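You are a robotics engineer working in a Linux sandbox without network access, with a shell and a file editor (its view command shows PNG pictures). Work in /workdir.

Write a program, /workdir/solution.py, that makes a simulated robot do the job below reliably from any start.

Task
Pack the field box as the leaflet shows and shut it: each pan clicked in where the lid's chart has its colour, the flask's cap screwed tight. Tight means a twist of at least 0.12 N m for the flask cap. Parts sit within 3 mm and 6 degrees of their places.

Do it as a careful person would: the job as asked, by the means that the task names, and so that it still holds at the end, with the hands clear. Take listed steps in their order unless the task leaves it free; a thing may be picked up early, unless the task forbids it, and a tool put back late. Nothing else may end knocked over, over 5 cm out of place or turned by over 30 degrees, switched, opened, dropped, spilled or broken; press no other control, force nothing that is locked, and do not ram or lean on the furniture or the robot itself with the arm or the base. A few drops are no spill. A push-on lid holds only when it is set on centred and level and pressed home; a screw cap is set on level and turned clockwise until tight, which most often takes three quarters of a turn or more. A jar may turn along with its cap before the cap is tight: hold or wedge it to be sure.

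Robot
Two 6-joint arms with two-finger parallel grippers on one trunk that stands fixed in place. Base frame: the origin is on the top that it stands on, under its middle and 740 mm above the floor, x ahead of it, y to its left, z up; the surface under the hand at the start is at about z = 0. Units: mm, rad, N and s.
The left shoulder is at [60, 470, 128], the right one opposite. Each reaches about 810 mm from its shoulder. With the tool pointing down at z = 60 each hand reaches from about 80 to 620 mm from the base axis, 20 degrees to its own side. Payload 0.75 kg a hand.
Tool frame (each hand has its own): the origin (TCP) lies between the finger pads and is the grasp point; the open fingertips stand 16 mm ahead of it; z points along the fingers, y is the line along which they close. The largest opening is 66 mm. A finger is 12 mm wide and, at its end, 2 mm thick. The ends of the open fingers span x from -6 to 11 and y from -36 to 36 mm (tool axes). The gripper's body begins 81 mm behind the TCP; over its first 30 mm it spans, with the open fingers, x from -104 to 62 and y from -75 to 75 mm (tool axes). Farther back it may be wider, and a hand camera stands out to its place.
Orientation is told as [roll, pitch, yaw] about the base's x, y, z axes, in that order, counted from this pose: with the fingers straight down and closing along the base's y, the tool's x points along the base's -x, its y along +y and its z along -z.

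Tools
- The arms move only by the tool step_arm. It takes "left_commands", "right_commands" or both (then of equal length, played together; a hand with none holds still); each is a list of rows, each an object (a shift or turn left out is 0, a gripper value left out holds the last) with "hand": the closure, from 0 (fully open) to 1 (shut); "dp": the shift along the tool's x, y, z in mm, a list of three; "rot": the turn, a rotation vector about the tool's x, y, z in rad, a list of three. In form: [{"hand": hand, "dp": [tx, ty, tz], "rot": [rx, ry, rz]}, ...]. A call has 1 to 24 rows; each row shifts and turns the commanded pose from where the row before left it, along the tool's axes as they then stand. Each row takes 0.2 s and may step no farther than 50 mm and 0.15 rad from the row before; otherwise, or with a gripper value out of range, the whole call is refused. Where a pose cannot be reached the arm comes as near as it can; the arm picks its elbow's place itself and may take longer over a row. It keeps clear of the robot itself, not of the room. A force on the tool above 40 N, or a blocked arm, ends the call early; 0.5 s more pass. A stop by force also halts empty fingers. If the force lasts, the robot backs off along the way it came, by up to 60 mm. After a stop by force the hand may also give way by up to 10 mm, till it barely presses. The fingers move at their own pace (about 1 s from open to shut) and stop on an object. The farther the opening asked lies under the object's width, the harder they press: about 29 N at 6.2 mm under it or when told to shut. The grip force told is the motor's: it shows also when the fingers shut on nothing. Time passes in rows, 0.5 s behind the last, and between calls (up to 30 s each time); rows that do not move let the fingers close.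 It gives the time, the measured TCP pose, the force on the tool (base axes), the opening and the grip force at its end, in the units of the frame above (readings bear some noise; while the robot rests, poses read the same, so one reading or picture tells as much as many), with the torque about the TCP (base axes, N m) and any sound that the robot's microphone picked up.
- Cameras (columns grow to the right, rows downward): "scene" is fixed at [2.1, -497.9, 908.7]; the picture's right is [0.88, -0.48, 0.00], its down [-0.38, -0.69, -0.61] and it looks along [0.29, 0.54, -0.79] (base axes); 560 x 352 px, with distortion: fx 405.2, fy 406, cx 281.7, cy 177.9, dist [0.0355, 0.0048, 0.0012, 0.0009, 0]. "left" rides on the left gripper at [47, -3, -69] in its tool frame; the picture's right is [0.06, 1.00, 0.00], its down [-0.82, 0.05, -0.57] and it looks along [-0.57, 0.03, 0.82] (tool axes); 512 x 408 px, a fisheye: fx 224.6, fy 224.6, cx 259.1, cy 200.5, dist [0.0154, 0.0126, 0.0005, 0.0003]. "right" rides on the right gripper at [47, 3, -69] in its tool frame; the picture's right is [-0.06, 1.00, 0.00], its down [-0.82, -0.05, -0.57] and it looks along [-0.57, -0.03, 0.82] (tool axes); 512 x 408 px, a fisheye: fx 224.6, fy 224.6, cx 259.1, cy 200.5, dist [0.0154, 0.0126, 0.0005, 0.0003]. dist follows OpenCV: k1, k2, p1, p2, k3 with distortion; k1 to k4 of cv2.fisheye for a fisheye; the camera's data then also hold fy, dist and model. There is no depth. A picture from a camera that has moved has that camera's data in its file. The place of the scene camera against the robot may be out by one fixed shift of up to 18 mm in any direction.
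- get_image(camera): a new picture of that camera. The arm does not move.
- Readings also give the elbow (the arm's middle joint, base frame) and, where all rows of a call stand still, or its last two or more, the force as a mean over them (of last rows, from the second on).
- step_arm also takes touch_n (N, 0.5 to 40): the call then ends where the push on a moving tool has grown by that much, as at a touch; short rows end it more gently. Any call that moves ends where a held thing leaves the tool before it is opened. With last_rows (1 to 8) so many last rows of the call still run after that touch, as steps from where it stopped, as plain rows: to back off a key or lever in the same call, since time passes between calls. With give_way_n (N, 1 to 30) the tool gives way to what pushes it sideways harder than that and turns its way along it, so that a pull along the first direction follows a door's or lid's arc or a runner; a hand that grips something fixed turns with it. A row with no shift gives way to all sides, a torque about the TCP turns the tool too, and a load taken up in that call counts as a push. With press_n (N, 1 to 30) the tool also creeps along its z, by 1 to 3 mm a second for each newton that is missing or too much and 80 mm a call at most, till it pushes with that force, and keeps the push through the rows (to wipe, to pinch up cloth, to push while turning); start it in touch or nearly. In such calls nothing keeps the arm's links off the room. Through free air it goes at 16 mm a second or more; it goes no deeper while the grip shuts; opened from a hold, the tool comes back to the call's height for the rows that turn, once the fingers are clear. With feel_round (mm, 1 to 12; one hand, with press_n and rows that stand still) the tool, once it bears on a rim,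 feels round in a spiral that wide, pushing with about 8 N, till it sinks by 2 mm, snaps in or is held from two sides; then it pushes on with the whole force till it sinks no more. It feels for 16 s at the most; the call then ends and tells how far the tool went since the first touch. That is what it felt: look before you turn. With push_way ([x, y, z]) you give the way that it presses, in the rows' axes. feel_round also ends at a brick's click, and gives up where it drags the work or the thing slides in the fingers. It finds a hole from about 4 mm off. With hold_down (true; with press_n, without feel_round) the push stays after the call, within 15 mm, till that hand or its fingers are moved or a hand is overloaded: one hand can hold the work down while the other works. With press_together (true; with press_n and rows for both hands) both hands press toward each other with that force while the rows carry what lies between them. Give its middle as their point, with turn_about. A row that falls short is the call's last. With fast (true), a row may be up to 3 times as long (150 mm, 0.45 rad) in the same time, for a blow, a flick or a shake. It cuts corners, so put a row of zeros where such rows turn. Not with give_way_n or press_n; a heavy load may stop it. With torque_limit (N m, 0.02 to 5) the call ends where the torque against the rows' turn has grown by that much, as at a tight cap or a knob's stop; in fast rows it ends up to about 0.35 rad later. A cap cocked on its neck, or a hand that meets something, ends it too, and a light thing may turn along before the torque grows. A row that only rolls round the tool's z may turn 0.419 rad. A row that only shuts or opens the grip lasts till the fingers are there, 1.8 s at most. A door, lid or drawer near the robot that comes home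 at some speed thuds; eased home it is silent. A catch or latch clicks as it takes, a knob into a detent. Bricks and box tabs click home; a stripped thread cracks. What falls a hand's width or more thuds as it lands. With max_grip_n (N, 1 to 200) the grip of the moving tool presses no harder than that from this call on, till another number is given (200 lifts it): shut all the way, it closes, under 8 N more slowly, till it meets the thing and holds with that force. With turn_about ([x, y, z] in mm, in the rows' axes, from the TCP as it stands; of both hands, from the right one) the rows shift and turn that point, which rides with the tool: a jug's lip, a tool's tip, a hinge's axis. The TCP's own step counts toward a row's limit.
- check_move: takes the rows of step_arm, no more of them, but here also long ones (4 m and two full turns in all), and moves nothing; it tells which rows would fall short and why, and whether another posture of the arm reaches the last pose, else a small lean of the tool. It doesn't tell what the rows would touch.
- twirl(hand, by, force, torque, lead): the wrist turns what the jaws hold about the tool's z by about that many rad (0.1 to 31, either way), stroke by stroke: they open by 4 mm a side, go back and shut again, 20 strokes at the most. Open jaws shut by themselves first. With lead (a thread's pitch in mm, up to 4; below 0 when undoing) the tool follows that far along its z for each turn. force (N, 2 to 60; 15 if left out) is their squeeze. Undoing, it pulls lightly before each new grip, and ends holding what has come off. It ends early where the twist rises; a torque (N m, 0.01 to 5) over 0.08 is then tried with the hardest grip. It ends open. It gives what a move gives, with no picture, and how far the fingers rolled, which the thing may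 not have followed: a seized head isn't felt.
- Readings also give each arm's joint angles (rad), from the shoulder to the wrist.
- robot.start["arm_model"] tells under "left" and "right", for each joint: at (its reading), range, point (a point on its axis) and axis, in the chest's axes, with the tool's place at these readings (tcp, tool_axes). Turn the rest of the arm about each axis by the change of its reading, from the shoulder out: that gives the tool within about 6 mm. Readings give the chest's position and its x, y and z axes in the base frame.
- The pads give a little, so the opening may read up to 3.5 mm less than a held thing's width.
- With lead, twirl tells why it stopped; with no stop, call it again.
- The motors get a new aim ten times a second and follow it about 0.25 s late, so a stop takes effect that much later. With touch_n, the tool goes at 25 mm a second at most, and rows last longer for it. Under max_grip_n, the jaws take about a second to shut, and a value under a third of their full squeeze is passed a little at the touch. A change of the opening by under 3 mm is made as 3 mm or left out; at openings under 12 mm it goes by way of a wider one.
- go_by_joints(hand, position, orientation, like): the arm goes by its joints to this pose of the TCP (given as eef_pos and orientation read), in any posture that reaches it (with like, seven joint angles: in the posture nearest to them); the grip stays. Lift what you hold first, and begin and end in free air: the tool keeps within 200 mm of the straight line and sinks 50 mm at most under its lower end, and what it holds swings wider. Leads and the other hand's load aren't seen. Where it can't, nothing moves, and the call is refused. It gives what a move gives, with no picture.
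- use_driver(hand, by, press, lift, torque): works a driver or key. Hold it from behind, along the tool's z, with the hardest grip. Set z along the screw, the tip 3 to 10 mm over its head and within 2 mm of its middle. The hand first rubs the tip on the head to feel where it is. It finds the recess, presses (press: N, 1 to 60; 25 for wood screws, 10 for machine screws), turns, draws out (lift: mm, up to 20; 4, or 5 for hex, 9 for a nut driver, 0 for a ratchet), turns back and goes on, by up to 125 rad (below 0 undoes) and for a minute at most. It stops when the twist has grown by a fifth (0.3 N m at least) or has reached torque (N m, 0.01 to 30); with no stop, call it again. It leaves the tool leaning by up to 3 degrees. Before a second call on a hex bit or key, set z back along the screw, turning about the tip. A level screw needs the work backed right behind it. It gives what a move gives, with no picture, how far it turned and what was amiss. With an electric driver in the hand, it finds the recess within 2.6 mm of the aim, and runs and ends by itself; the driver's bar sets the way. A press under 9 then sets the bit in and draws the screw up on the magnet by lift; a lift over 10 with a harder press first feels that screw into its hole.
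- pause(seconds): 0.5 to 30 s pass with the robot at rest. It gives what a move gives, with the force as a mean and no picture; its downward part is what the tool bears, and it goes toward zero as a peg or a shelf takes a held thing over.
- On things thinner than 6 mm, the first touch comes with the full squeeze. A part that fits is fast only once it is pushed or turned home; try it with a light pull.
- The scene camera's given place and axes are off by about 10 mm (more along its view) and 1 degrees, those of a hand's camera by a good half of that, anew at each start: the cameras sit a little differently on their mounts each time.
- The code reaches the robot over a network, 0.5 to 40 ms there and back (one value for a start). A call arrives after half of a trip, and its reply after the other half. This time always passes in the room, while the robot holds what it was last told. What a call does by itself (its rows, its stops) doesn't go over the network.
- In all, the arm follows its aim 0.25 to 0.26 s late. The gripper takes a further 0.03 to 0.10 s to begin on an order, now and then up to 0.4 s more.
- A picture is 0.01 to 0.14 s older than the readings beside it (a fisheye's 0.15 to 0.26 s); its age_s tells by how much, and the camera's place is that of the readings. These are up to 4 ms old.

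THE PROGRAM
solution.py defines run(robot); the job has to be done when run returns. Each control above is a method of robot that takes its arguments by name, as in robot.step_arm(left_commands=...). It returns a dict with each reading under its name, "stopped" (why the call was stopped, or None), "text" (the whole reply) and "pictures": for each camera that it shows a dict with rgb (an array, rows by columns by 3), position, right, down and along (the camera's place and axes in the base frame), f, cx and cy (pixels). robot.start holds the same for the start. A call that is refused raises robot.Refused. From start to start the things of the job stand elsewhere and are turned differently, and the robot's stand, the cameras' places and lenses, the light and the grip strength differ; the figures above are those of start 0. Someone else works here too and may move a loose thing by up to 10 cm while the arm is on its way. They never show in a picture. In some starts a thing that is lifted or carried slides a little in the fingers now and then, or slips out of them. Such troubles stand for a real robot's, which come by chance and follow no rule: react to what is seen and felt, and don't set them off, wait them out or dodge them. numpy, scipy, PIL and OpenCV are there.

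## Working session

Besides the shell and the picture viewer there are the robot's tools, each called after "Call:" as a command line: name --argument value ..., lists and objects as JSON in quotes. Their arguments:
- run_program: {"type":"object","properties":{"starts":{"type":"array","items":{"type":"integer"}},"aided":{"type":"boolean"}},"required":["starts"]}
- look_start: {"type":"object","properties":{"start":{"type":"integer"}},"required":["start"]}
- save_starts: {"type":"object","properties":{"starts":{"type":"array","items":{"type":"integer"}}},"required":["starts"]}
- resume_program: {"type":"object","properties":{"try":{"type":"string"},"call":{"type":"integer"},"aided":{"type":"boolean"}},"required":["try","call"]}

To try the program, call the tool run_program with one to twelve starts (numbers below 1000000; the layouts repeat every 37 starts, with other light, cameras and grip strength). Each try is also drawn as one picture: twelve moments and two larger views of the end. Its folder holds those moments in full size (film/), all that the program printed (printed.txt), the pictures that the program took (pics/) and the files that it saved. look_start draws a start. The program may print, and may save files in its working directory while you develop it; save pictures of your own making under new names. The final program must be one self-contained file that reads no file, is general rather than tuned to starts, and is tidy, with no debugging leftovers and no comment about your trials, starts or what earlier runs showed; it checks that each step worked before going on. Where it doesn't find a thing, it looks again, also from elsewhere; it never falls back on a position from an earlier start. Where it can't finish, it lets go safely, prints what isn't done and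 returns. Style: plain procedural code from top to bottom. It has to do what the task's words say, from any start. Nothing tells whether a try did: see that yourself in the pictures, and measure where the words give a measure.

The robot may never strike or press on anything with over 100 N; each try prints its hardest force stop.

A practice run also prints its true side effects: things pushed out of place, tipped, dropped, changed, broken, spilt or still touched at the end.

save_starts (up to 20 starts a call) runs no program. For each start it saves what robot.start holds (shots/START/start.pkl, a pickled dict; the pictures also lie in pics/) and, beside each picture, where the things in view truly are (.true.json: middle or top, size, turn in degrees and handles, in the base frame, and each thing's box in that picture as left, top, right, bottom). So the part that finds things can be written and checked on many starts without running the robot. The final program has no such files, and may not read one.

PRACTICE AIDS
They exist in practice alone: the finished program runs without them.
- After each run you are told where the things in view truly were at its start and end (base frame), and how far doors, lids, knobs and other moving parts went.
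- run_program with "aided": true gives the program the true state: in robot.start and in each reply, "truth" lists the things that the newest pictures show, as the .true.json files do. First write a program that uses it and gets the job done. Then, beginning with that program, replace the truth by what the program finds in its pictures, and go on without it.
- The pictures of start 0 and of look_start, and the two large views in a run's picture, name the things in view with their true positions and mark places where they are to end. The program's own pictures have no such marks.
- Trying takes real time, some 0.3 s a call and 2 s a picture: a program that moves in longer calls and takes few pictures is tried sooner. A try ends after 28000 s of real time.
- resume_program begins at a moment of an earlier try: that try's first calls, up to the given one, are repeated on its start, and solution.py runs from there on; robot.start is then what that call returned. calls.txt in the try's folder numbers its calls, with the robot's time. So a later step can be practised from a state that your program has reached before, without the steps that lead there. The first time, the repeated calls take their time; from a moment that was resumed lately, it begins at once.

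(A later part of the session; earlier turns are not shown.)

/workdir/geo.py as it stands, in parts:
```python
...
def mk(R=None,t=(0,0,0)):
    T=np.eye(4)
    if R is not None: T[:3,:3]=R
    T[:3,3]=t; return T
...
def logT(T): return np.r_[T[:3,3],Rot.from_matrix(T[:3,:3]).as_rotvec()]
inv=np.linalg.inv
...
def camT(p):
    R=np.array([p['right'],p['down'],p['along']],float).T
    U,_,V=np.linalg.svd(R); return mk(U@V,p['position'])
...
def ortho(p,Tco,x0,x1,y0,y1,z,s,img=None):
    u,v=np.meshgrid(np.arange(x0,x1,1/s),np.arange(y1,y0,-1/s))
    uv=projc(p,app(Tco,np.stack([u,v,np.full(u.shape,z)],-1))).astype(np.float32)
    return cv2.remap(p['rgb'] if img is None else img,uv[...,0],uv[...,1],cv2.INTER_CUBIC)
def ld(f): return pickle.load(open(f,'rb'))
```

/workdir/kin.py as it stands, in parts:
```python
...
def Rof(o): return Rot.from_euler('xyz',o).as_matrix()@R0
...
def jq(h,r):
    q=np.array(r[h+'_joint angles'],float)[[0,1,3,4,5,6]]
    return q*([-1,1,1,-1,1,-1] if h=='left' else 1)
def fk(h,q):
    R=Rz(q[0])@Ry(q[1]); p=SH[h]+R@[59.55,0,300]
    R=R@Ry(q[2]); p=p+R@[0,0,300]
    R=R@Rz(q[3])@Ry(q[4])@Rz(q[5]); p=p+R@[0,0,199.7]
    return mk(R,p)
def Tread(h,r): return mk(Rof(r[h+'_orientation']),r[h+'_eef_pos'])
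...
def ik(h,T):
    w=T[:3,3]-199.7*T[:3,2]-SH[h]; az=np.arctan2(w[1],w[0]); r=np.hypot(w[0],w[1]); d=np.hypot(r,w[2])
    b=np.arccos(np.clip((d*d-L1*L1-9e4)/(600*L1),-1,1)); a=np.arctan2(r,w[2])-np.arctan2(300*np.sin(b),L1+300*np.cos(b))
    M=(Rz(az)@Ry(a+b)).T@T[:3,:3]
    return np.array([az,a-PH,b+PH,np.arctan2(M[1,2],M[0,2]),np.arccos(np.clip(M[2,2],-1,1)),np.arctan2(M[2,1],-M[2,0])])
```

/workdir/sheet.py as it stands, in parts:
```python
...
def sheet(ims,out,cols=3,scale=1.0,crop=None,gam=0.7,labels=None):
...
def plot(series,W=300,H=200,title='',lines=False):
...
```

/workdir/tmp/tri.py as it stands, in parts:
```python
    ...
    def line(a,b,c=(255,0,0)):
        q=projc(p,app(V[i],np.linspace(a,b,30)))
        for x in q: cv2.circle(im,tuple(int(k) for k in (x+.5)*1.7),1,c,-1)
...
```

View /workdir/tmp/a.png

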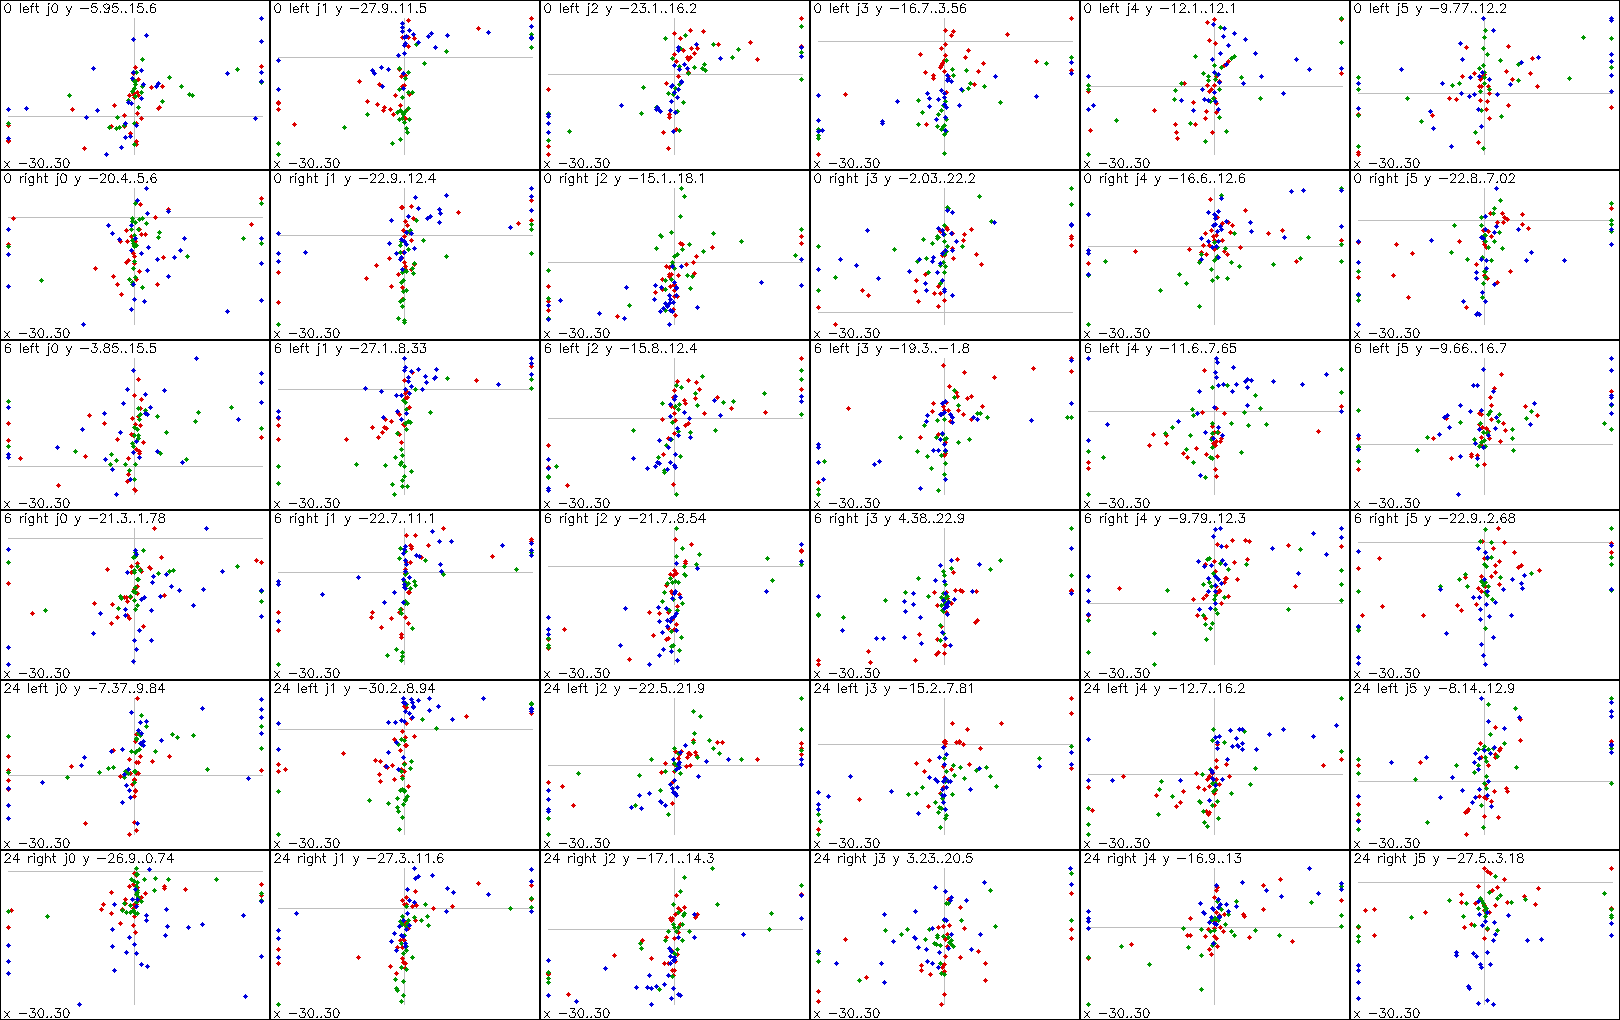

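View /workdir/tmp/b.png

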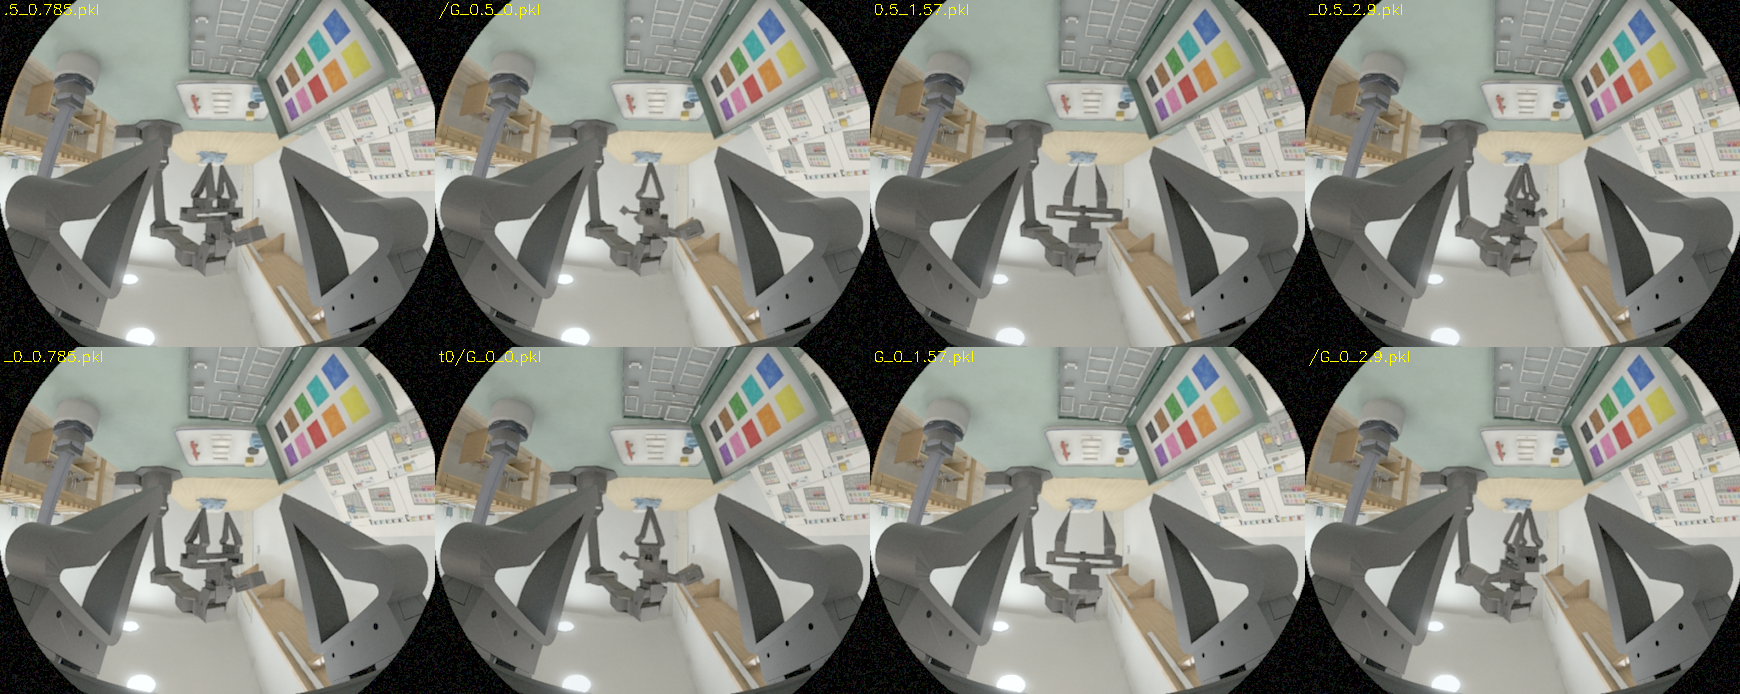

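```bash
cd /workdir; cat > tmp/fr.py <<'EOF'
import sys; sys.path.insert(0,'.')
from kin import *
from sheet import *
np.set_printoptions(precision=1)
log=ld(f'runs/007_start6/fric.pkl'); h='left'
qc=np.array([ik(h,mk(c[h][1],c[h][0])) for c,r in log]); qm=np.array([ik(h,Tread(h,r)) for c,r in log])
f=lambda a:' '.join('%6.1f'%x for x in a)
for i in range(30,60):
    r=log[i][1]; q=qm[i]; J=np.array([np.r_[(fk(h,q+1e-5*e)[:3,3]-fk(h,q)[:3,3])/1e3,Rot.from_matrix(fk(h,q+1e-5*e)[:3,:3]@fk(h,q)[:3,:3].T).as_rotvec()]/1e-5 for e in np.eye(6)])
    tau=J@np.r_[r[h+'_wrist_force'],r[h+'_torque']]
    print(i,'dc',f((qc[i]-qc[i-1])*1e3),'| dm',f((qm[i]-qm[i-1])*1e3),'| e',f((qc[i]-qm[i])*1e3),'| tau',f(tau[:3]))
ims=[]
for n,ax in (('G_0_0',0),('G_0_1.57',1),('G_0.5_1.57',1)):
    d=ld(f'runs/007_start0/{n}.pkl'); p=d['pic']; T=inv(camT(p))@Tread('right',d['r'])
    P=np.eye(4); P[:3,:3]=np.array([np.eye(3)[ax],[0,0,-1],np.cross(np.eye(3)[ax],[0,0,-1])]).T
    im=ortho(p,T@P,-130,130,-50,250,0,2.2)
    for u in range(-120,121,20): cv2.line(im,(int((u+130)*2.2),0),(int((u+130)*2.2),660),(60,0,0),1)
    for v in range(-40,241,20): cv2.line(im,(0,int((250-v)*2.2)),(572,int((250-v)*2.2)),(60,0,0),1)
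    ims.append(im)
sheet(ims,'tmp/a.png',3,gam=0.45)
EOF
python3 tmp/fr.py
```

```text
30 dc -189.5  433.8 -403.0  -91.4   17.1  -66.8 | dm -186.2  426.6 -386.7  -86.7    9.6  -66.1 | e    9.3    2.6  -12.0  -18.7    2.4    6.6 | tau   -0.2    0.3    1.3
31 dc    0.0    0.0    0.0    0.0    0.0    0.0 | dm    0.9    2.5   -3.8   -4.2    3.9    0.8 | e    8.4    0.1   -8.3  -14.5   -1.6    5.7 | tau    0.4   -0.0    0.7
32 dc   14.3 -118.3  217.8   34.0 -256.9 -106.5 | dm   14.9  -98.2  201.5   28.9 -246.9 -100.4 | e    7.7  -20.0    8.0   -9.4  -11.6   -0.4 | tau    0.2   -0.2   -1.2
33 dc    0.0    0.0    0.0    0.0    0.0    0.0 | dm    1.0   -0.2    1.7   -0.4   -2.3    0.0 | e    6.8  -19.8    6.4   -9.0   -9.3   -0.4 | tau    0.3    0.2   -1.4
34 dc  -10.1  -10.9   10.9    7.7   -2.7  -16.8 | dm   -4.3  -11.4   13.8    7.6   -6.6  -16.0 | e    1.0  -19.4    3.4   -8.9   -5.4   -1.2 | tau   -0.0   -0.3   -1.6
35 dc   -2.7   14.5  -17.2    4.3   16.5   -4.8 | dm   -1.2    0.3   -2.4    3.2   10.7   -1.8 | e   -0.5   -5.2  -11.4   -7.9    0.5   -4.1 | tau    0.5    0.7    1.2
36 dc   -3.3   -3.3    3.6    1.4   -9.7    2.5 | dm   -5.5    0.2   -2.1    5.8   -5.8   -5.8 | e    1.8   -8.7   -5.7  -12.3   -3.4    4.2 | tau   -0.2    0.3   -0.2
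37 dc   -3.7    5.4   -9.7    7.6    6.2   -5.7 | dm   -2.3   -0.5    0.4    2.2   -0.6   -2.5 | e    0.3   -2.8  -15.8   -6.9    3.4    1.0 | tau    0.1    0.1    0.5
38 dc   -2.2   -0.4    2.3    3.0    3.4    0.8 | dm   -0.1    0.1   -2.5    2.2    6.9   -0.4 | e   -1.7   -3.4  -11.0   -6.0   -0.1    2.2 | tau   -0.1    0.6    1.2
39 dc   32.9  323.1 -562.1 -106.2  510.7  102.4 | dm   22.7  319.5 -560.8  -92.9  504.6  101.8 | e    8.5    0.3  -12.3  -19.3    6.0    2.8 | tau    0.1    0.0    1.1
40 dc    0.0    0.0    0.0    0.0    0.0    0.0 | dm    1.1    6.1   -9.7   -3.3    7.9    0.5 | e    7.3   -5.8   -2.6  -16.0   -1.9    2.3 | tau   -0.5    0.0    1.4
41 dc  -19.2  -21.7   29.0   16.6  -30.9  -52.5 | dm  -14.1   -2.9   21.3    9.9  -26.3  -46.9 | e    2.2  -24.7    5.2   -9.4   -6.5   -3.4 | tau    0.3    0.2   -1.4
42 dc   -7.6   -5.0    9.8    8.9   -5.8    6.2 | dm   -5.8   -2.5    6.4    8.4   -5.1   -1.1 | e    0.4  -27.1    8.5   -8.9   -7.2    3.9 | tau    0.1   -0.3   -1.7
43 dc    5.2    2.6   -1.5   -7.8   -0.2   -3.2 | dm   -0.1    0.7    0.3   -0.0   -1.0   -0.0 | e    5.6  -25.2    6.7  -16.7   -6.5    0.8 | tau    0.1   -0.5   -1.8
44 dc    0.4   -0.5   -4.2   -3.5    1.7    6.7 | dm    0.7   -0.5    0.8   -6.5   -0.8    6.4 | e    5.3  -25.2    1.7  -13.8   -3.9    1.1 | tau   -0.1    0.3   -0.7
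45 dc   -1.0    2.6   -3.2    4.1    1.6   -0.5 | dm   -0.2   -0.1   -0.5   -0.0    0.6   -0.2 | e    4.5  -22.5   -1.0   -9.7   -3.0    0.8 | tau   -0.1    0.7   -0.3
46 dc   47.1 -185.7  300.3  -33.9 -143.0  190.5 | dm   46.2 -183.8  289.4  -28.5 -140.4  183.8 | e    5.4  -24.4    9.9  -15.1   -5.6    7.5 | tau    0.3    0.1   -1.5
47 dc    0.0    0.0    0.0    0.0    0.0    0.0 | dm    0.9   -0.7    4.8   -0.8   -0.6    3.1 | e    4.5  -23.7    5.1  -14.3   -5.0    4.4 | tau    0.2   -0.1   -1.1
48 dc    8.7   36.6  -43.2   -1.1   52.3   27.8 | dm   12.1   10.0  -28.1   -4.9   44.5   28.2 | e    1.1    2.9  -10.0  -10.5    2.8    4.0 | tau    0.1    0.2    1.2
49 dc    9.5  -10.4   24.6   -9.8  -17.5   13.4 | dm    2.6    0.7   11.4   -1.5  -11.7   11.0 | e    8.1   -8.3    3.2  -18.9   -3.0    6.4 | tau    0.0   -0.2   -0.6
50 dc    4.2   -1.8   -0.6   -3.7    0.7   -0.7 | dm    7.3    0.4    0.1  -10.5   -0.7    6.8 | e    4.9  -10.4    2.4  -12.1   -1.7   -1.2 | tau   -0.0    0.4   -0.2
51 dc    3.0   -2.6    5.5   -1.8  -10.6   -0.5 | dm    5.9   -1.7    5.3   -1.9  -10.1   -1.3 | e    2.0  -11.3    2.6  -12.0   -2.1   -0.4 | tau    0.2   -0.0   -0.9
52 dc   -1.4    4.1   -7.8   -0.3   12.5    3.0 | dm    0.2    1.3   -0.8   -0.6   12.2    0.5 | e    0.3   -8.5   -4.4  -11.7   -1.8    2.2 | tau    0.2    0.2    0.5
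53 dc -160.9  -15.9   71.3  142.4 -131.5 -143.9 | dm -163.4   -4.6   66.1  140.1 -127.7 -141.2 | e    2.8  -19.8    0.7   -9.4   -5.6   -0.5 | tau    0.1   -0.2   -1.4
54 dc    0.0    0.0    0.0    0.0    0.0    0.0 | dm   -0.5   -0.7    3.7    3.3   -5.2   -0.9 | e    3.4  -19.1   -3.0  -12.7   -0.4    0.4 | tau   -0.0    0.1   -1.3
55 dc   17.5   -1.4    6.8    1.0   -6.8  -12.7 | dm   14.4   -1.1    1.0   -1.9   -0.6  -13.6 | e    6.5  -19.4    2.8   -9.8   -6.6    1.3 | tau   -0.2    0.1   -0.6
56 dc    2.2   -0.5    4.1   -4.0    1.7   13.4 | dm    1.2   -2.3    9.6    0.0   -5.2    9.8 | e    7.5  -17.6   -2.7  -13.8    0.4    4.9 | tau   -0.2    0.1   -1.4
57 dc    5.0    1.3   -3.9   -1.4    6.3    4.3 | dm    5.2   -0.9    1.3    0.2    2.9    3.4 | e    7.2  -15.4   -7.9  -15.4    3.7    5.8 | tau   -0.2    0.4   -0.2
58 dc   -2.4   -4.3    8.0    2.9   -3.1    1.7 | dm    0.8    1.6   -3.0   -0.2    6.3    1.2 | e    4.0  -21.3    3.1  -12.3   -5.7    6.3 | tau   -0.4    0.3   -1.0
59 dc   -1.5    3.7   -5.2    0.5    1.9    3.0 | dm   -0.4   -0.5    0.7    0.4   -0.7    6.5 | e    3.0  -17.1   -2.8  -12.2   -3.1    2.8 | tau    0.0   -0.0   -1.0
```

View /workdir/tmp/a.png

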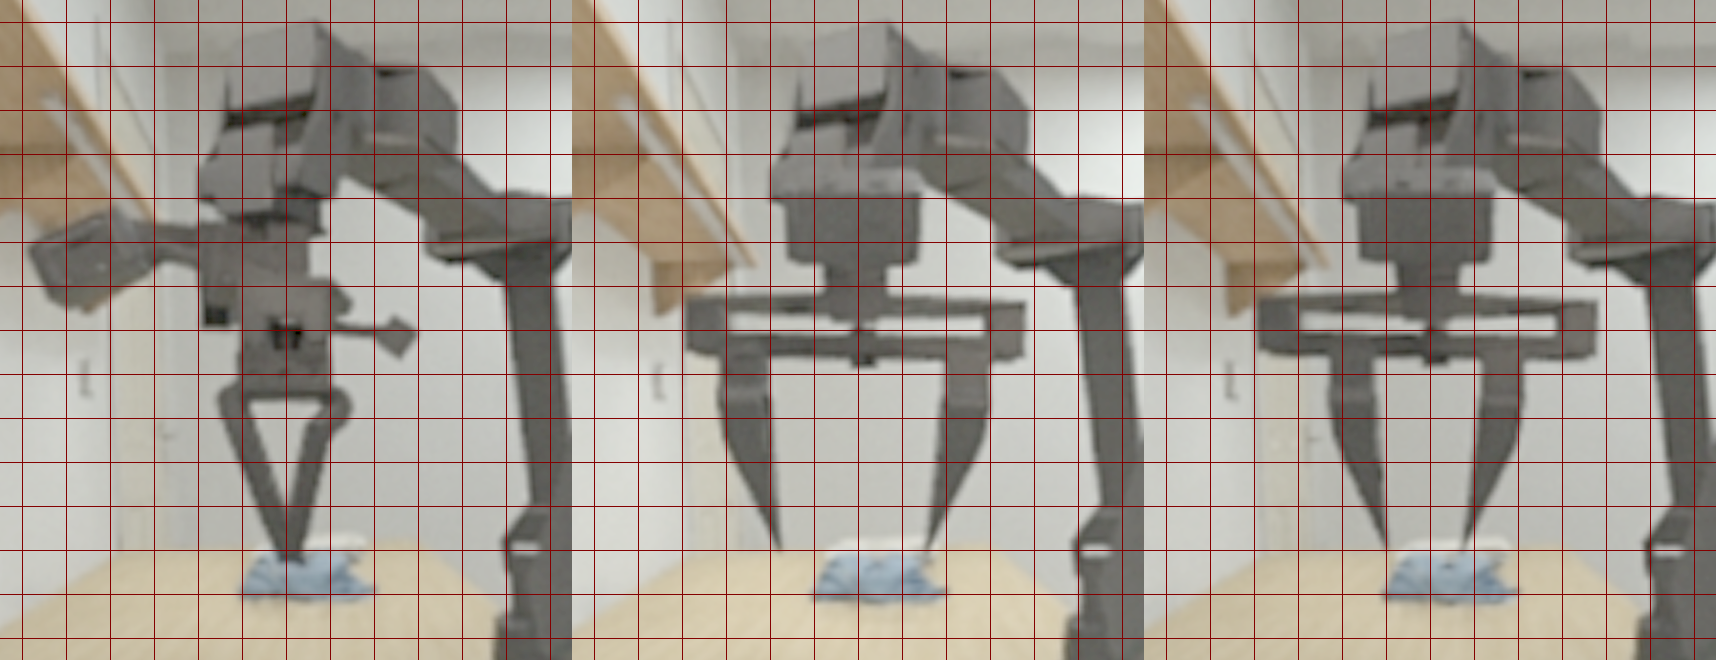

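```bash
cd /workdir
cat > base1.py <<'EOF'
S={}
def init(robot):
    S['robot']=robot; S['r']=robot.start; S['n']=0
    for h in ('left','right'): S[h]=Tread(h,robot.start)
def rows_path(T,path,ms=40,mr=0.14):
    rows=[]
    for U in path:
        rv=Rot.from_matrix(T[:3,:3].T@U[:3,:3]).as_rotvec(); d=U[:3,3]-T[:3,3]
        n=max(1,int(np.ceil(max(np.linalg.norm(d)/ms,np.linalg.norm(rv)/mr)))); R=T[:3,:3]
        for i in range(n):
            rows.append({'dp':(R.T@d/n).tolist(),'rot':(rv/n).tolist()}); R=R@Rot.from_rotvec(rv/n).as_matrix()
        T=U
    return rows
def play(h,path,ms=40,**k):
    rows=rows_path(S[h],path,ms)
    for i in range(0,len(rows),24): S['r']=S['robot'].step_arm(**{h+'_commands':rows[i:i+24]},**k)
    S[h]=path[-1]; return S['r']
def now(h): return Tread(h,S['r'])
def fm(a,p=1): return ' '.join('%6.*f'%(p,x) for x in a)
def grip(h,c,n=1,**k): S['r']=S['robot'].step_arm(**{h+'_commands':[{'hand':c}]*n},**k)
def snap(c,name):
    r=S['robot'].get_image(camera=c); p=r['pictures'][c]
    pickle.dump({'pic':p,'r':{k:v for k,v in S['r'].items() if k!='pictures'},'truth':r.get('truth')},open(name+'.pkl','wb'))
    return p
EOF
cat > exp1.py <<'EOF'
def run(robot):
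    init(robot); h='left'; L=open('log.txt','w'); rng=np.random.default_rng(0)
    P=lambda *a:print(*a,file=L,flush=True)
    T0=mk(Rof([0,0,-1.0]),[170,120,120])
    play(h,[mk(Rof([0,0,0]),[250,300,200])])
    S['r']=r=robot.go_by_joints(hand=h,position=[170,120,120],orientation=[0,0,-1.0]); S[h]=T0; P(r['text'][:300]); P(fm(logT(inv(T0)@now(h))*[1,1,1,1e3,1e3,1e3]))
    q0=ik(h,T0)
    def rep(tag,T): P(tag,'e',fm((ik(h,T)-ik(h,now(h)))*1e3),'|xyz',fm(now(h)[:3,3]-T[:3,3]),'|F',fm(S['r'][h+'_wrist_force']))
    play(h,[T0]*2); rep('still',T0)
    for name in ('back','dither','dither2'):
        for i in range(8):
            q=q0+rng.uniform(-3,3,6)*1e-3; T=fk(h,q)
            a=np.array([1,1.5,-1.5,1,1,1])
            if name=='back': path=[fk(h,q-a*x) for x in (0.025,0.025,0.0125,0,0,0)]
            if name=='dither': path=[fk(h,q+a*0.022*(1-k/14)*(-1)**k) for k in range(15)]+[T]
            if name=='dither2': path=[fk(h,q+a*0.016*(1-k/11)*(-1)**k) for k in range(11) for _ in range(2)]+[T]*2
            play(h,path); rep(name,T)
    for i in range(3): play(h,[T]*5); rep('wait',T)
    grip(h,1.0)
    for z in list(range(50,20,-5))+list(range(20,-6,-2))+list(range(-4,22,3)):
        T=mk(T0[:3,:3],[170,120,z]); T[:3,3]=[120,200,z]
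        if z==50: play(h,[mk(T0[:3,:3],[120,200,120])])
        play(h,[T]*3); rep(f'z{z}',T); 
        if S['r']['stopped']: P(S['r']['stopped']); break
    play(h,[mk(T0[:3,:3],[120,200,40])])
    r=play(h,[mk(T0[:3,:3],[120,200,0])],ms=2,touch_n=5); P(r['stopped']); rep('touch',T)
    r=robot.step_arm(left_commands=[{}]*3); S['r']=r; rep('after',T)
    r=robot.step_arm(left_commands=[{}]*10,press_n=15); S['r']=r; rep('press',T); P(r['stopped'],r['text'][:200])
    r=robot.step_arm(left_commands=[{}]*3); S['r']=r; rep('after',T)
    r=robot.step_arm(left_commands=[{'dp':[0,0,-20]}]*2); S['r']=r; rep('up40',T)
EOF
cat > mk.sh <<'EOF'
cat "$@" | grep -v '^from geo\|^from kin' > solution.py
EOF
sh mk.sh geo.py kin.py base1.py exp1.py
```

```text
(no output)
```

Call:
run_program --starts '[17]'

```text
start 17: the program ran to its end; ended at 121 s after 51 calls; force stops 2, the hardest at 45 N; side effects: none; picture: runs/008_start17/film.png
truly, at the start (base frame, mm): field box middle [302.0, 25.0, 16.0], turned -91.0 degrees; white gouache tube middle [434.0, 227.0, 12.0], turned -87.0 degrees; water flask middle [427.0, -185.0, 18.0], turned -88.0 degrees; pocket sponge middle [432.0, -335.0, 15.0], turned -83.0 degrees; pink eraser middle [434.0, 282.0, 12.0], turned 0.0 degrees; pocket brush middle [259.0, -266.0, 18.0], turned -88.0 degrees; mixing insert middle [335.0, -264.0, 10.0], turned -88.0 degrees; lemon pan middle [115.0, 351.0, 7.0], turned 70.0 degrees; tangerine pan middle [350.0, 282.0, 11.0], turned -86.0 degrees; vermilion pan middle [169.0, 263.0, 7.0], turned -17.0 degrees; opera pan middle [434.0, 338.0, 11.0], turned -96.0 degrees; mauve pan middle [350.0, 394.0, 11.0], turned -84.0 degrees; azure pan middle [350.0,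 226.0, 11.0], turned -89.0 degrees; lagoon pan middle [266.0, 394.0, 11.0], turned -94.0 degrees; leaf green pan middle [350.0, 338.0, 11.0], turned -82.0 degrees; earth brown pan middle [434.0, 394.0, 11.0], turned -87.0 degrees
truly, at the end (base frame, mm): field box middle [302.0, 25.0, 16.0], turned -91.0 degrees; white gouache tube middle [434.0, 227.0, 12.0], turned -87.0 degrees; water flask middle [427.0, -185.0, 18.0], turned -88.0 degrees; pocket sponge middle [432.0, -335.0, 15.0], turned -83.0 degrees; pink eraser middle [434.0, 282.0, 12.0], turned 0.0 degrees; pocket brush middle [259.0, -266.0, 18.0], turned -88.0 degrees; mixing insert middle [335.0, -264.0, 10.0], turned -88.0 degrees; lemon pan middle [115.0, 351.0, 7.0], turned 70.0 degrees; tangerine pan middle [350.0, 282.0, 11.0], turned -86.0 degrees; vermilion pan middle [169.0, 263.0, 7.0], turned -17.0 degrees; opera pan middle [434.0, 338.0, 11.0], turned -96.0 degrees; mauve pan middle [350.0, 394.0, 11.0], turned -84.0 degrees; azure pan middle [350.0, 226.0, 11.0], turned -89.0 degrees; lagoon pan middle [266.0, 394.0, 11.0], turned -94.0 degrees; leaf green pan middle [350.0, 338.0, 11.0], turned -82.0 degrees; earth brown pan middle [434.0, 394.0, 11.0], turned -87.0 degrees
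```

```bash
cd /workdir; cat runs/008_start17/log.txt
```

```text
time: 2.7
left_eef_pos: [168.7, 125.3, 115.5]
left_orientation: [0.006, 0.016, -0.993]
left_wrist_force: [-0.8, 3.1, 0.2]
left_torque: [0.11, 0.02, -0.02]
left_width: 65.9
left_gripper_force: 0.1
left_joint angles: [1.265, 0.084, 0.0, 1.85, -0.002, 1.225, 0.272]
left_elbow: [84.9, 388.9, 421.9]
righ
   5.2    1.8    4.5   -5.9   16.0   -7.0
still e   -1.0   -2.7  -15.8   -0.4    0.8    1.1 |xyz   -1.0    4.6   -5.4 |F   -1.4    3.0   -0.4
back e    1.8   -6.3   -8.5    3.1   -0.4    1.4 |xyz   -2.0    2.2   -4.7 |F   -1.7    3.8   -1.1
back e   -3.1   -4.1  -12.3    4.0    3.7   -5.2 |xyz   -0.6    3.0   -4.9 |F   -1.6    3.2   -0.5
back e    1.2   -4.3  -10.6    4.5    0.7   -5.0 |xyz   -2.2    2.6   -4.5 |F   -0.6    2.8   -1.2
back e    0.8   -5.8  -12.2    1.6    2.3   -2.4 |xyz   -1.6    3.0   -5.6 |F   -1.6    3.7   -1.3
back e   -0.6   -8.2  -10.1    3.4    4.3   -4.6 |xyz   -1.1    2.1   -5.8 |F   -1.8    3.7   -0.6
back e    1.2   -5.8   -7.9    4.2    1.4   -0.0 |xyz   -1.8    1.7   -4.4 |F   -0.5    3.4   -0.5
back e    5.4   -2.5  -13.2    4.6    2.8    1.6 |xyz   -3.7    2.5   -4.6 |F   -1.7    4.4   -0.7
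back e    2.8   -2.5  -13.2    1.3    0.8   -1.6 |xyz   -2.4    3.3   -4.6 |F   -1.1    4.0   -0.4
dither e    1.7  -12.0   -9.4    1.1   -0.9   -3.5 |xyz   -1.8    2.8   -7.0 |F   -0.4    1.7   -1.5
dither e   -0.6  -12.3   -6.7   -1.0   -2.3   -3.4 |xyz   -0.4    2.6   -6.4 |F    0.6   -0.3   -1.2
dither e    3.4  -12.5   -4.6   -1.3   -1.3    0.6 |xyz   -1.5    1.4   -5.9 |F    0.4   -2.7    1.0
dither e    1.7  -13.7  -11.7    0.9    5.0   -2.2 |xyz   -1.6    2.4   -8.3 |F   -0.7    1.0   -0.3
dither e    5.0  -14.4   -9.9   -2.4    0.3    3.9 |xyz   -2.2    2.6   -8.0 |F   -0.3   -1.1    0.3
dither e    0.7  -14.2   -4.9   -1.1   -2.5   -0.0 |xyz   -0.7    2.0   -6.6 |F    0.2   -1.3   -1.1
dither e    1.9  -16.7   -6.6   -0.8    1.0   -0.1 |xyz   -1.1    1.8   -7.9 |F    1.1   -2.5   -0.5
dither e   -0.7  -10.1  -10.0    0.2    2.7   -1.9 |xyz   -0.6    2.6   -6.5 |F    0.0   -0.4    0.1
dither2 e    0.8  -12.8   -2.7   -3.5   -2.6   -1.9 |xyz   -0.1    1.5   -5.4 |F    1.5   -0.9   -0.6
dither2 e   -0.9  -10.6   -9.9   -3.1    6.0    1.0 |xyz    0.3    2.1   -6.7 |F    0.4   -3.1   -0.4
dither2 e    2.3  -18.2   -5.6   -2.6    0.2    1.9 |xyz   -0.9    1.7   -8.2 |F   -0.5    1.5   -1.8
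dither2 e    5.3  -16.8   -7.3   -4.4    1.3    3.7 |xyz   -1.7    1.7   -8.1 |F    0.7    0.2   -1.5
dither2 e    2.0  -15.3   -4.6   -1.5    0.6   -2.0 |xyz   -0.9    1.3   -6.9 |F    0.9   -1.1    0.2
dither2 e   -1.7  -11.0  -11.4   -0.0    6.9   -4.2 |xyz   -0.1    2.3   -7.2 |F    0.1    1.0    0.0
dither2 e   -1.4  -15.0   -5.5   -1.9   -0.6   -2.1 |xyz    0.2    2.1   -7.0 |F   -0.3    1.8   -1.6
dither2 e   -2.4  -14.1   -5.9    1.9   -1.8   -2.8 |xyz   -0.2    2.4   -6.8 |F    0.3    0.8   -0.9
wait e   -2.0  -13.0   -6.7    1.3   -0.3   -2.2 |xyz   -0.2    2.3   -6.6 |F    0.0    0.0   -1.3
wait e   -1.9  -13.1   -6.1    1.3   -0.7   -2.1 |xyz   -0.2    2.2   -6.5 |F   -0.1   -0.3   -0.7
wait e   -2.2  -13.1   -5.8    1.3   -1.1   -2.4 |xyz   -0.1    2.2   -6.4 |F   -0.6   -0.2   -0.2
z50 e   -2.3   -4.6   -3.9   -1.7    0.6    1.7 |xyz    0.5    1.9   -2.2 |F   -0.6    0.0    2.5
z45 e   -2.5   -3.0   -3.7   -1.7   -1.2    1.6 |xyz    0.5    2.1   -1.7 |F   -0.1    0.8    2.1
z40 e   -2.0   -5.6    0.1   -1.7   -2.5    2.1 |xyz    0.6    1.1   -1.5 |F    0.6   -0.7    2.0
z35 e   -2.4   -5.9    2.3   -1.8   -4.4    1.7 |xyz    0.8    0.7   -1.1 |F   -0.5   -0.4    1.4
z30 e   -3.5   -5.7    0.3   -1.8   -2.6    0.7 |xyz    1.0    1.2   -1.5 |F    0.7    0.5    2.7
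z25 e   -2.8   -7.6    2.8   -0.6   -2.8   -0.5 |xyz    0.8    0.4   -1.5 |F    0.2   -0.5    2.2
z20 e   -2.4   -9.5    2.5   -0.6   -0.6   -0.0 |xyz    0.7    0.3   -2.1 |F    0.3   -1.1    2.9
z18 e   -3.0   -8.8    3.5   -0.6   -2.3   -0.6 |xyz    0.9    0.2   -1.7 |F    0.5   -0.7    1.7
z16 e   -2.7   -5.2    4.9   -0.6   -7.3   -0.3 |xyz    0.8    0.2   -0.4 |F   -0.6   -0.5    2.9
z14 e   -2.6   -0.4    4.8   -1.5  -10.1    0.5 |xyz    0.9    0.3    0.9 |F    0.0    1.6   10.6
z12 e   -2.6    5.1    7.0   -1.5  -17.8    0.5 |xyz    0.9    0.3    2.9 |F   -1.5    5.0   23.0
z10 e   -2.7   10.7    8.7   -1.5  -25.1    0.4 |xyz    0.9    0.4    4.8 |F   -2.6    9.7   32.2
z8 e   -9.7   17.6   10.5    2.0  -35.1   -6.1 |xyz    2.2    1.1    7.1 |F   -0.5    0.6    1.2
stopped in row 3 (left hand): the force on the tool passed its limit at 45 N (the readings are from after the stop); the commanded pose is now the measured one
stopped in row 20 (left hand): the force on the tool changed by as much as was asked; the commanded pose now lies on the row's line, as far along as the tool got
touch e   -6.4   15.4   14.0    0.0  -29.4   -4.4 |xyz    2.1   -1.3    7.2 |F    0.2   -0.2   -0.1
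after e   -6.5   15.7   13.6    0.5  -30.2   -4.8 |xyz    2.0   -1.0    7.2 |F    0.4   -1.0    0.7
press e   -8.7   16.7   11.8    4.0  -27.5   -9.5 |xyz    2.1   -0.9    7.1 |F   -0.6    2.1    5.1
stopped in row 4 (left hand): the force on the tool passed its limit at 44 N (the readings are from after the stop); the commanded pose is now the measured one time: 119.4
left_eef_pos: [122.1, 199.1, 15.1]
left_orientation: [-0.003, 0.0, -0.998]
left_wrist_force: [-0.6, 2.1, 5.1]
left_mean force: [-1.0, 4.17, 15.74]
left_torque: [-0.1, -0.06, 0.0]
left_widt
after e   -8.7   17.0   11.9    4.0  -27.9  -11.5 |xyz    2.1   -0.9    7.2 |F   -0.5   -0.3   -0.8
up40 e   -6.8  110.5   52.0    3.6 -176.4   -9.0 |xyz    0.5    3.7   42.2 |F   -0.6   -0.3   -3.5
```

```bash
cd /workdir
cat > exp1.py <<'EOF'
def run(robot):
    init(robot); h='left'; log=[]
    play(h,[mk(Rof([0,0,0]),[250,300,200])])
    T0=mk(Rof([0,0,-1.0]),[200,10,90])
    S['r']=robot.go_by_joints(hand=h,position=[200,100,120],orientation=[0,0,-1.0]); S[h]=mk(T0[:3,:3],[200,100,120])
    play(h,[T0]*3)
    rad=np.array([140,-460,0.]);rad/=np.linalg.norm(rad);tan=np.cross([0,0,1],rad)
    for name,d,st in (('tan',tan,0.5),('rad',rad,0.7),('z',np.array([0,0,1.]),0.7)):
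        for k in list(range(1,12))+list(range(10,-10,-1))+list(range(-8,1)):
            T=T0.copy(); T[:3,3]+=d*st*k; play(h,[T,T])
            log.append((name,k*st,(now(h)[:3,3]-T0[:3,3])@np.array([tan,rad,[0,0,1]]).T,S['r'][h+'_joint angles'],S['r'][h+'_wrist_force']))
    pickle.dump(log,open('steps.pkl','wb'))
EOF
sh mk.sh geo.py kin.py base1.py exp1.py
```

```text
(no output)
```

Call:
run_program --starts '[17]'

```text
start 17: the program ran to its end; ended at 115 s after 123 calls; force stops 0; side effects: none; picture: runs/009_start17/film.png
truly, at the start (base frame, mm): field box middle [302.0, 25.0, 16.0], turned -91.0 degrees; white gouache tube middle [434.0, 227.0, 12.0], turned -87.0 degrees; water flask middle [427.0, -185.0, 18.0], turned -88.0 degrees; pocket sponge middle [432.0, -335.0, 15.0], turned -83.0 degrees; pink eraser middle [434.0, 282.0, 12.0], turned 0.0 degrees; pocket brush middle [259.0, -266.0, 18.0], turned -88.0 degrees; mixing insert middle [335.0, -264.0, 10.0], turned -88.0 degrees; lemon pan middle [115.0, 351.0, 7.0], turned 70.0 degrees; tangerine pan middle [350.0, 282.0, 11.0], turned -86.0 degrees; vermilion pan middle [169.0, 263.0, 7.0], turned -17.0 degrees; opera pan middle [434.0, 338.0, 11.0], turned -96.0 degrees; mauve pan middle [350.0, 394.0, 11.0], turned -84.0 degrees; azure pan middle [350.0, 226.0, 11.0], turned -89.0 degrees; lagoon pan middle [266.0, 394.0, 11.0], turned -94.0 degrees; leaf green pan middle [350.0, 338.0, 11.0], turned -82.0 degrees; earth brown pan middle [434.0, 394.0, 11.0], turned -87.0 degrees
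truly, at the end (base frame, mm): field box middle [302.0, 25.0, 16.0], turned -91.0 degrees; white gouache tube middle [434.0, 227.0, 12.0], turned -87.0 degrees; water flask middle [427.0, -185.0, 18.0], turned -88.0 degrees; pocket sponge middle [432.0, -335.0, 15.0], turned -83.0 degrees; pink eraser middle [434.0, 282.0, 12.0], turned 0.0 degrees; pocket brush middle [259.0, -266.0, 18.0], turned -88.0 degrees; mixing insert middle [335.0, -264.0, 10.0], turned -88.0 degrees; lemon pan middle [115.0, 351.0, 7.0], turned 70.0 degrees; tangerine pan middle [350.0, 282.0, 11.0], turned -86.0 degrees; vermilion pan middle [169.0, 263.0, 7.0], turned -17.0 degrees; opera pan middle [434.0, 338.0, 11.0], turned -96.0 degrees; mauve pan middle [350.0, 394.0, 11.0], turned -84.0 degrees; azure pan middle [350.0, 226.0, 11.0], turned -89.0 degrees; lagoon pan middle [266.0, 394.0, 11.0], turned -94.0 degrees; leaf green pan middle [350.0, 338.0, 11.0], turned -82.0 degrees; earth brown pan middle [434.0, 394.0, 11.0], turned -87.0 degrees
```

```bash
cd /workdir; python3 -c "
from geo import *
from sheet import *
import glob
L=ld(sorted(glob.glob('runs/*/steps.pkl'))[-1]);P=[]
for n in ('tan','rad','z'):
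    A=[l for l in L if l[0]==n]
    for j in range(3): P.append(plot([([a[1] for a in A],[a[2][j] for a in A])],400,260,n+'->'+['tan','rad','z'][j],True))
sheet(P,'tmp/a.png',3,gam=1)"
```

```text
(no output)
```

View /workdir/tmp/a.png

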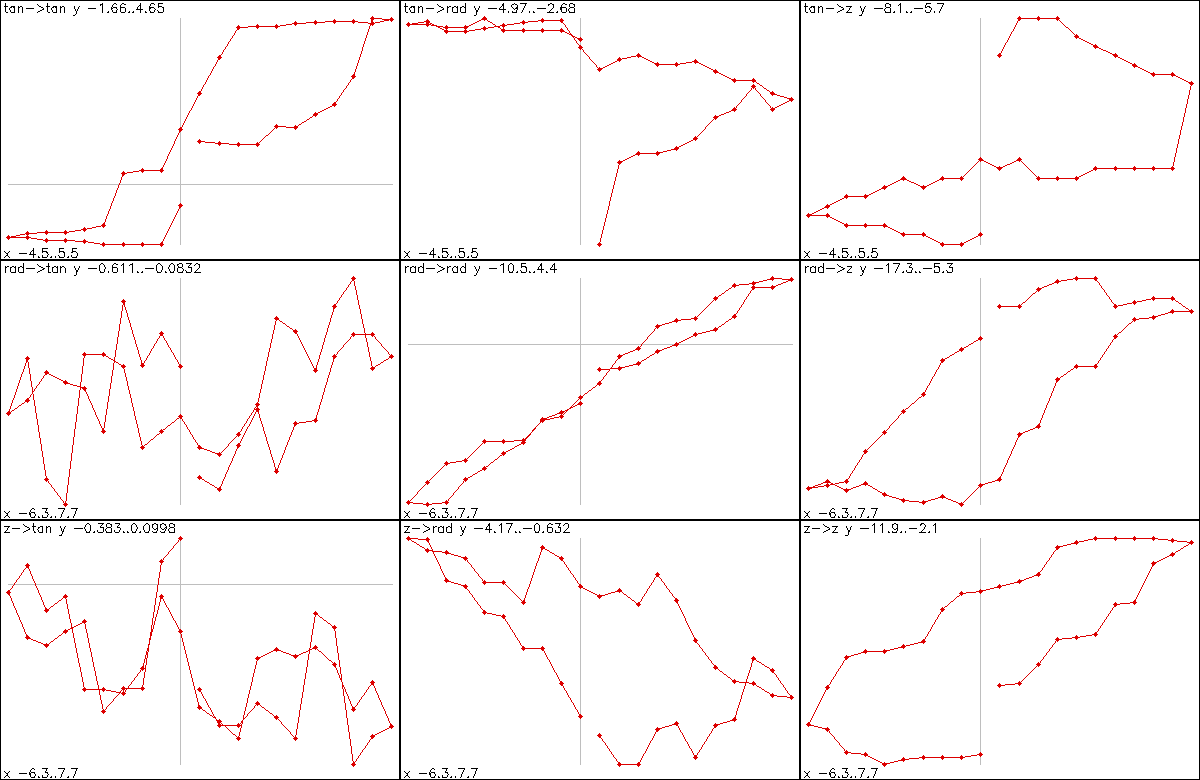

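```bash
cd /workdir; cat > tmp/fr2.py <<'EOF'
import sys; sys.path.insert(0,'.')
from kin import *
from sheet import *
import glob
L=ld(sorted(glob.glob('runs/*/steps.pkl'))[-1]);h='left'
T0=mk(Rof([0,0,-1.0]),[200,10,90]);rad=np.array([140,-460,0.]);rad/=np.linalg.norm(rad);tan=np.cross([0,0,1],rad)
D={'tan':tan,'rad':rad,'z':np.array([0,0,1.])}
qc=np.array([ik(h,mk(T0[:3,:3],T0[:3,3]+D[l[0]]*l[1])) for l in L]); qm=np.array([jq(h,{h+'_joint angles':l[3]}) for l in L])
t=np.arange(len(L))
P=[plot([(t,(qc[:,j]-qc[0,j])*1e3),(t,(qm[:,j]-qc[0,j])*1e3)],800,330,f'j{j} red cmd green meas',True) for j in range(6)]
sheet(P,'tmp/a.png',2,gam=1)
EOF
python3 tmp/fr2.py
```

```text
(no output)
```

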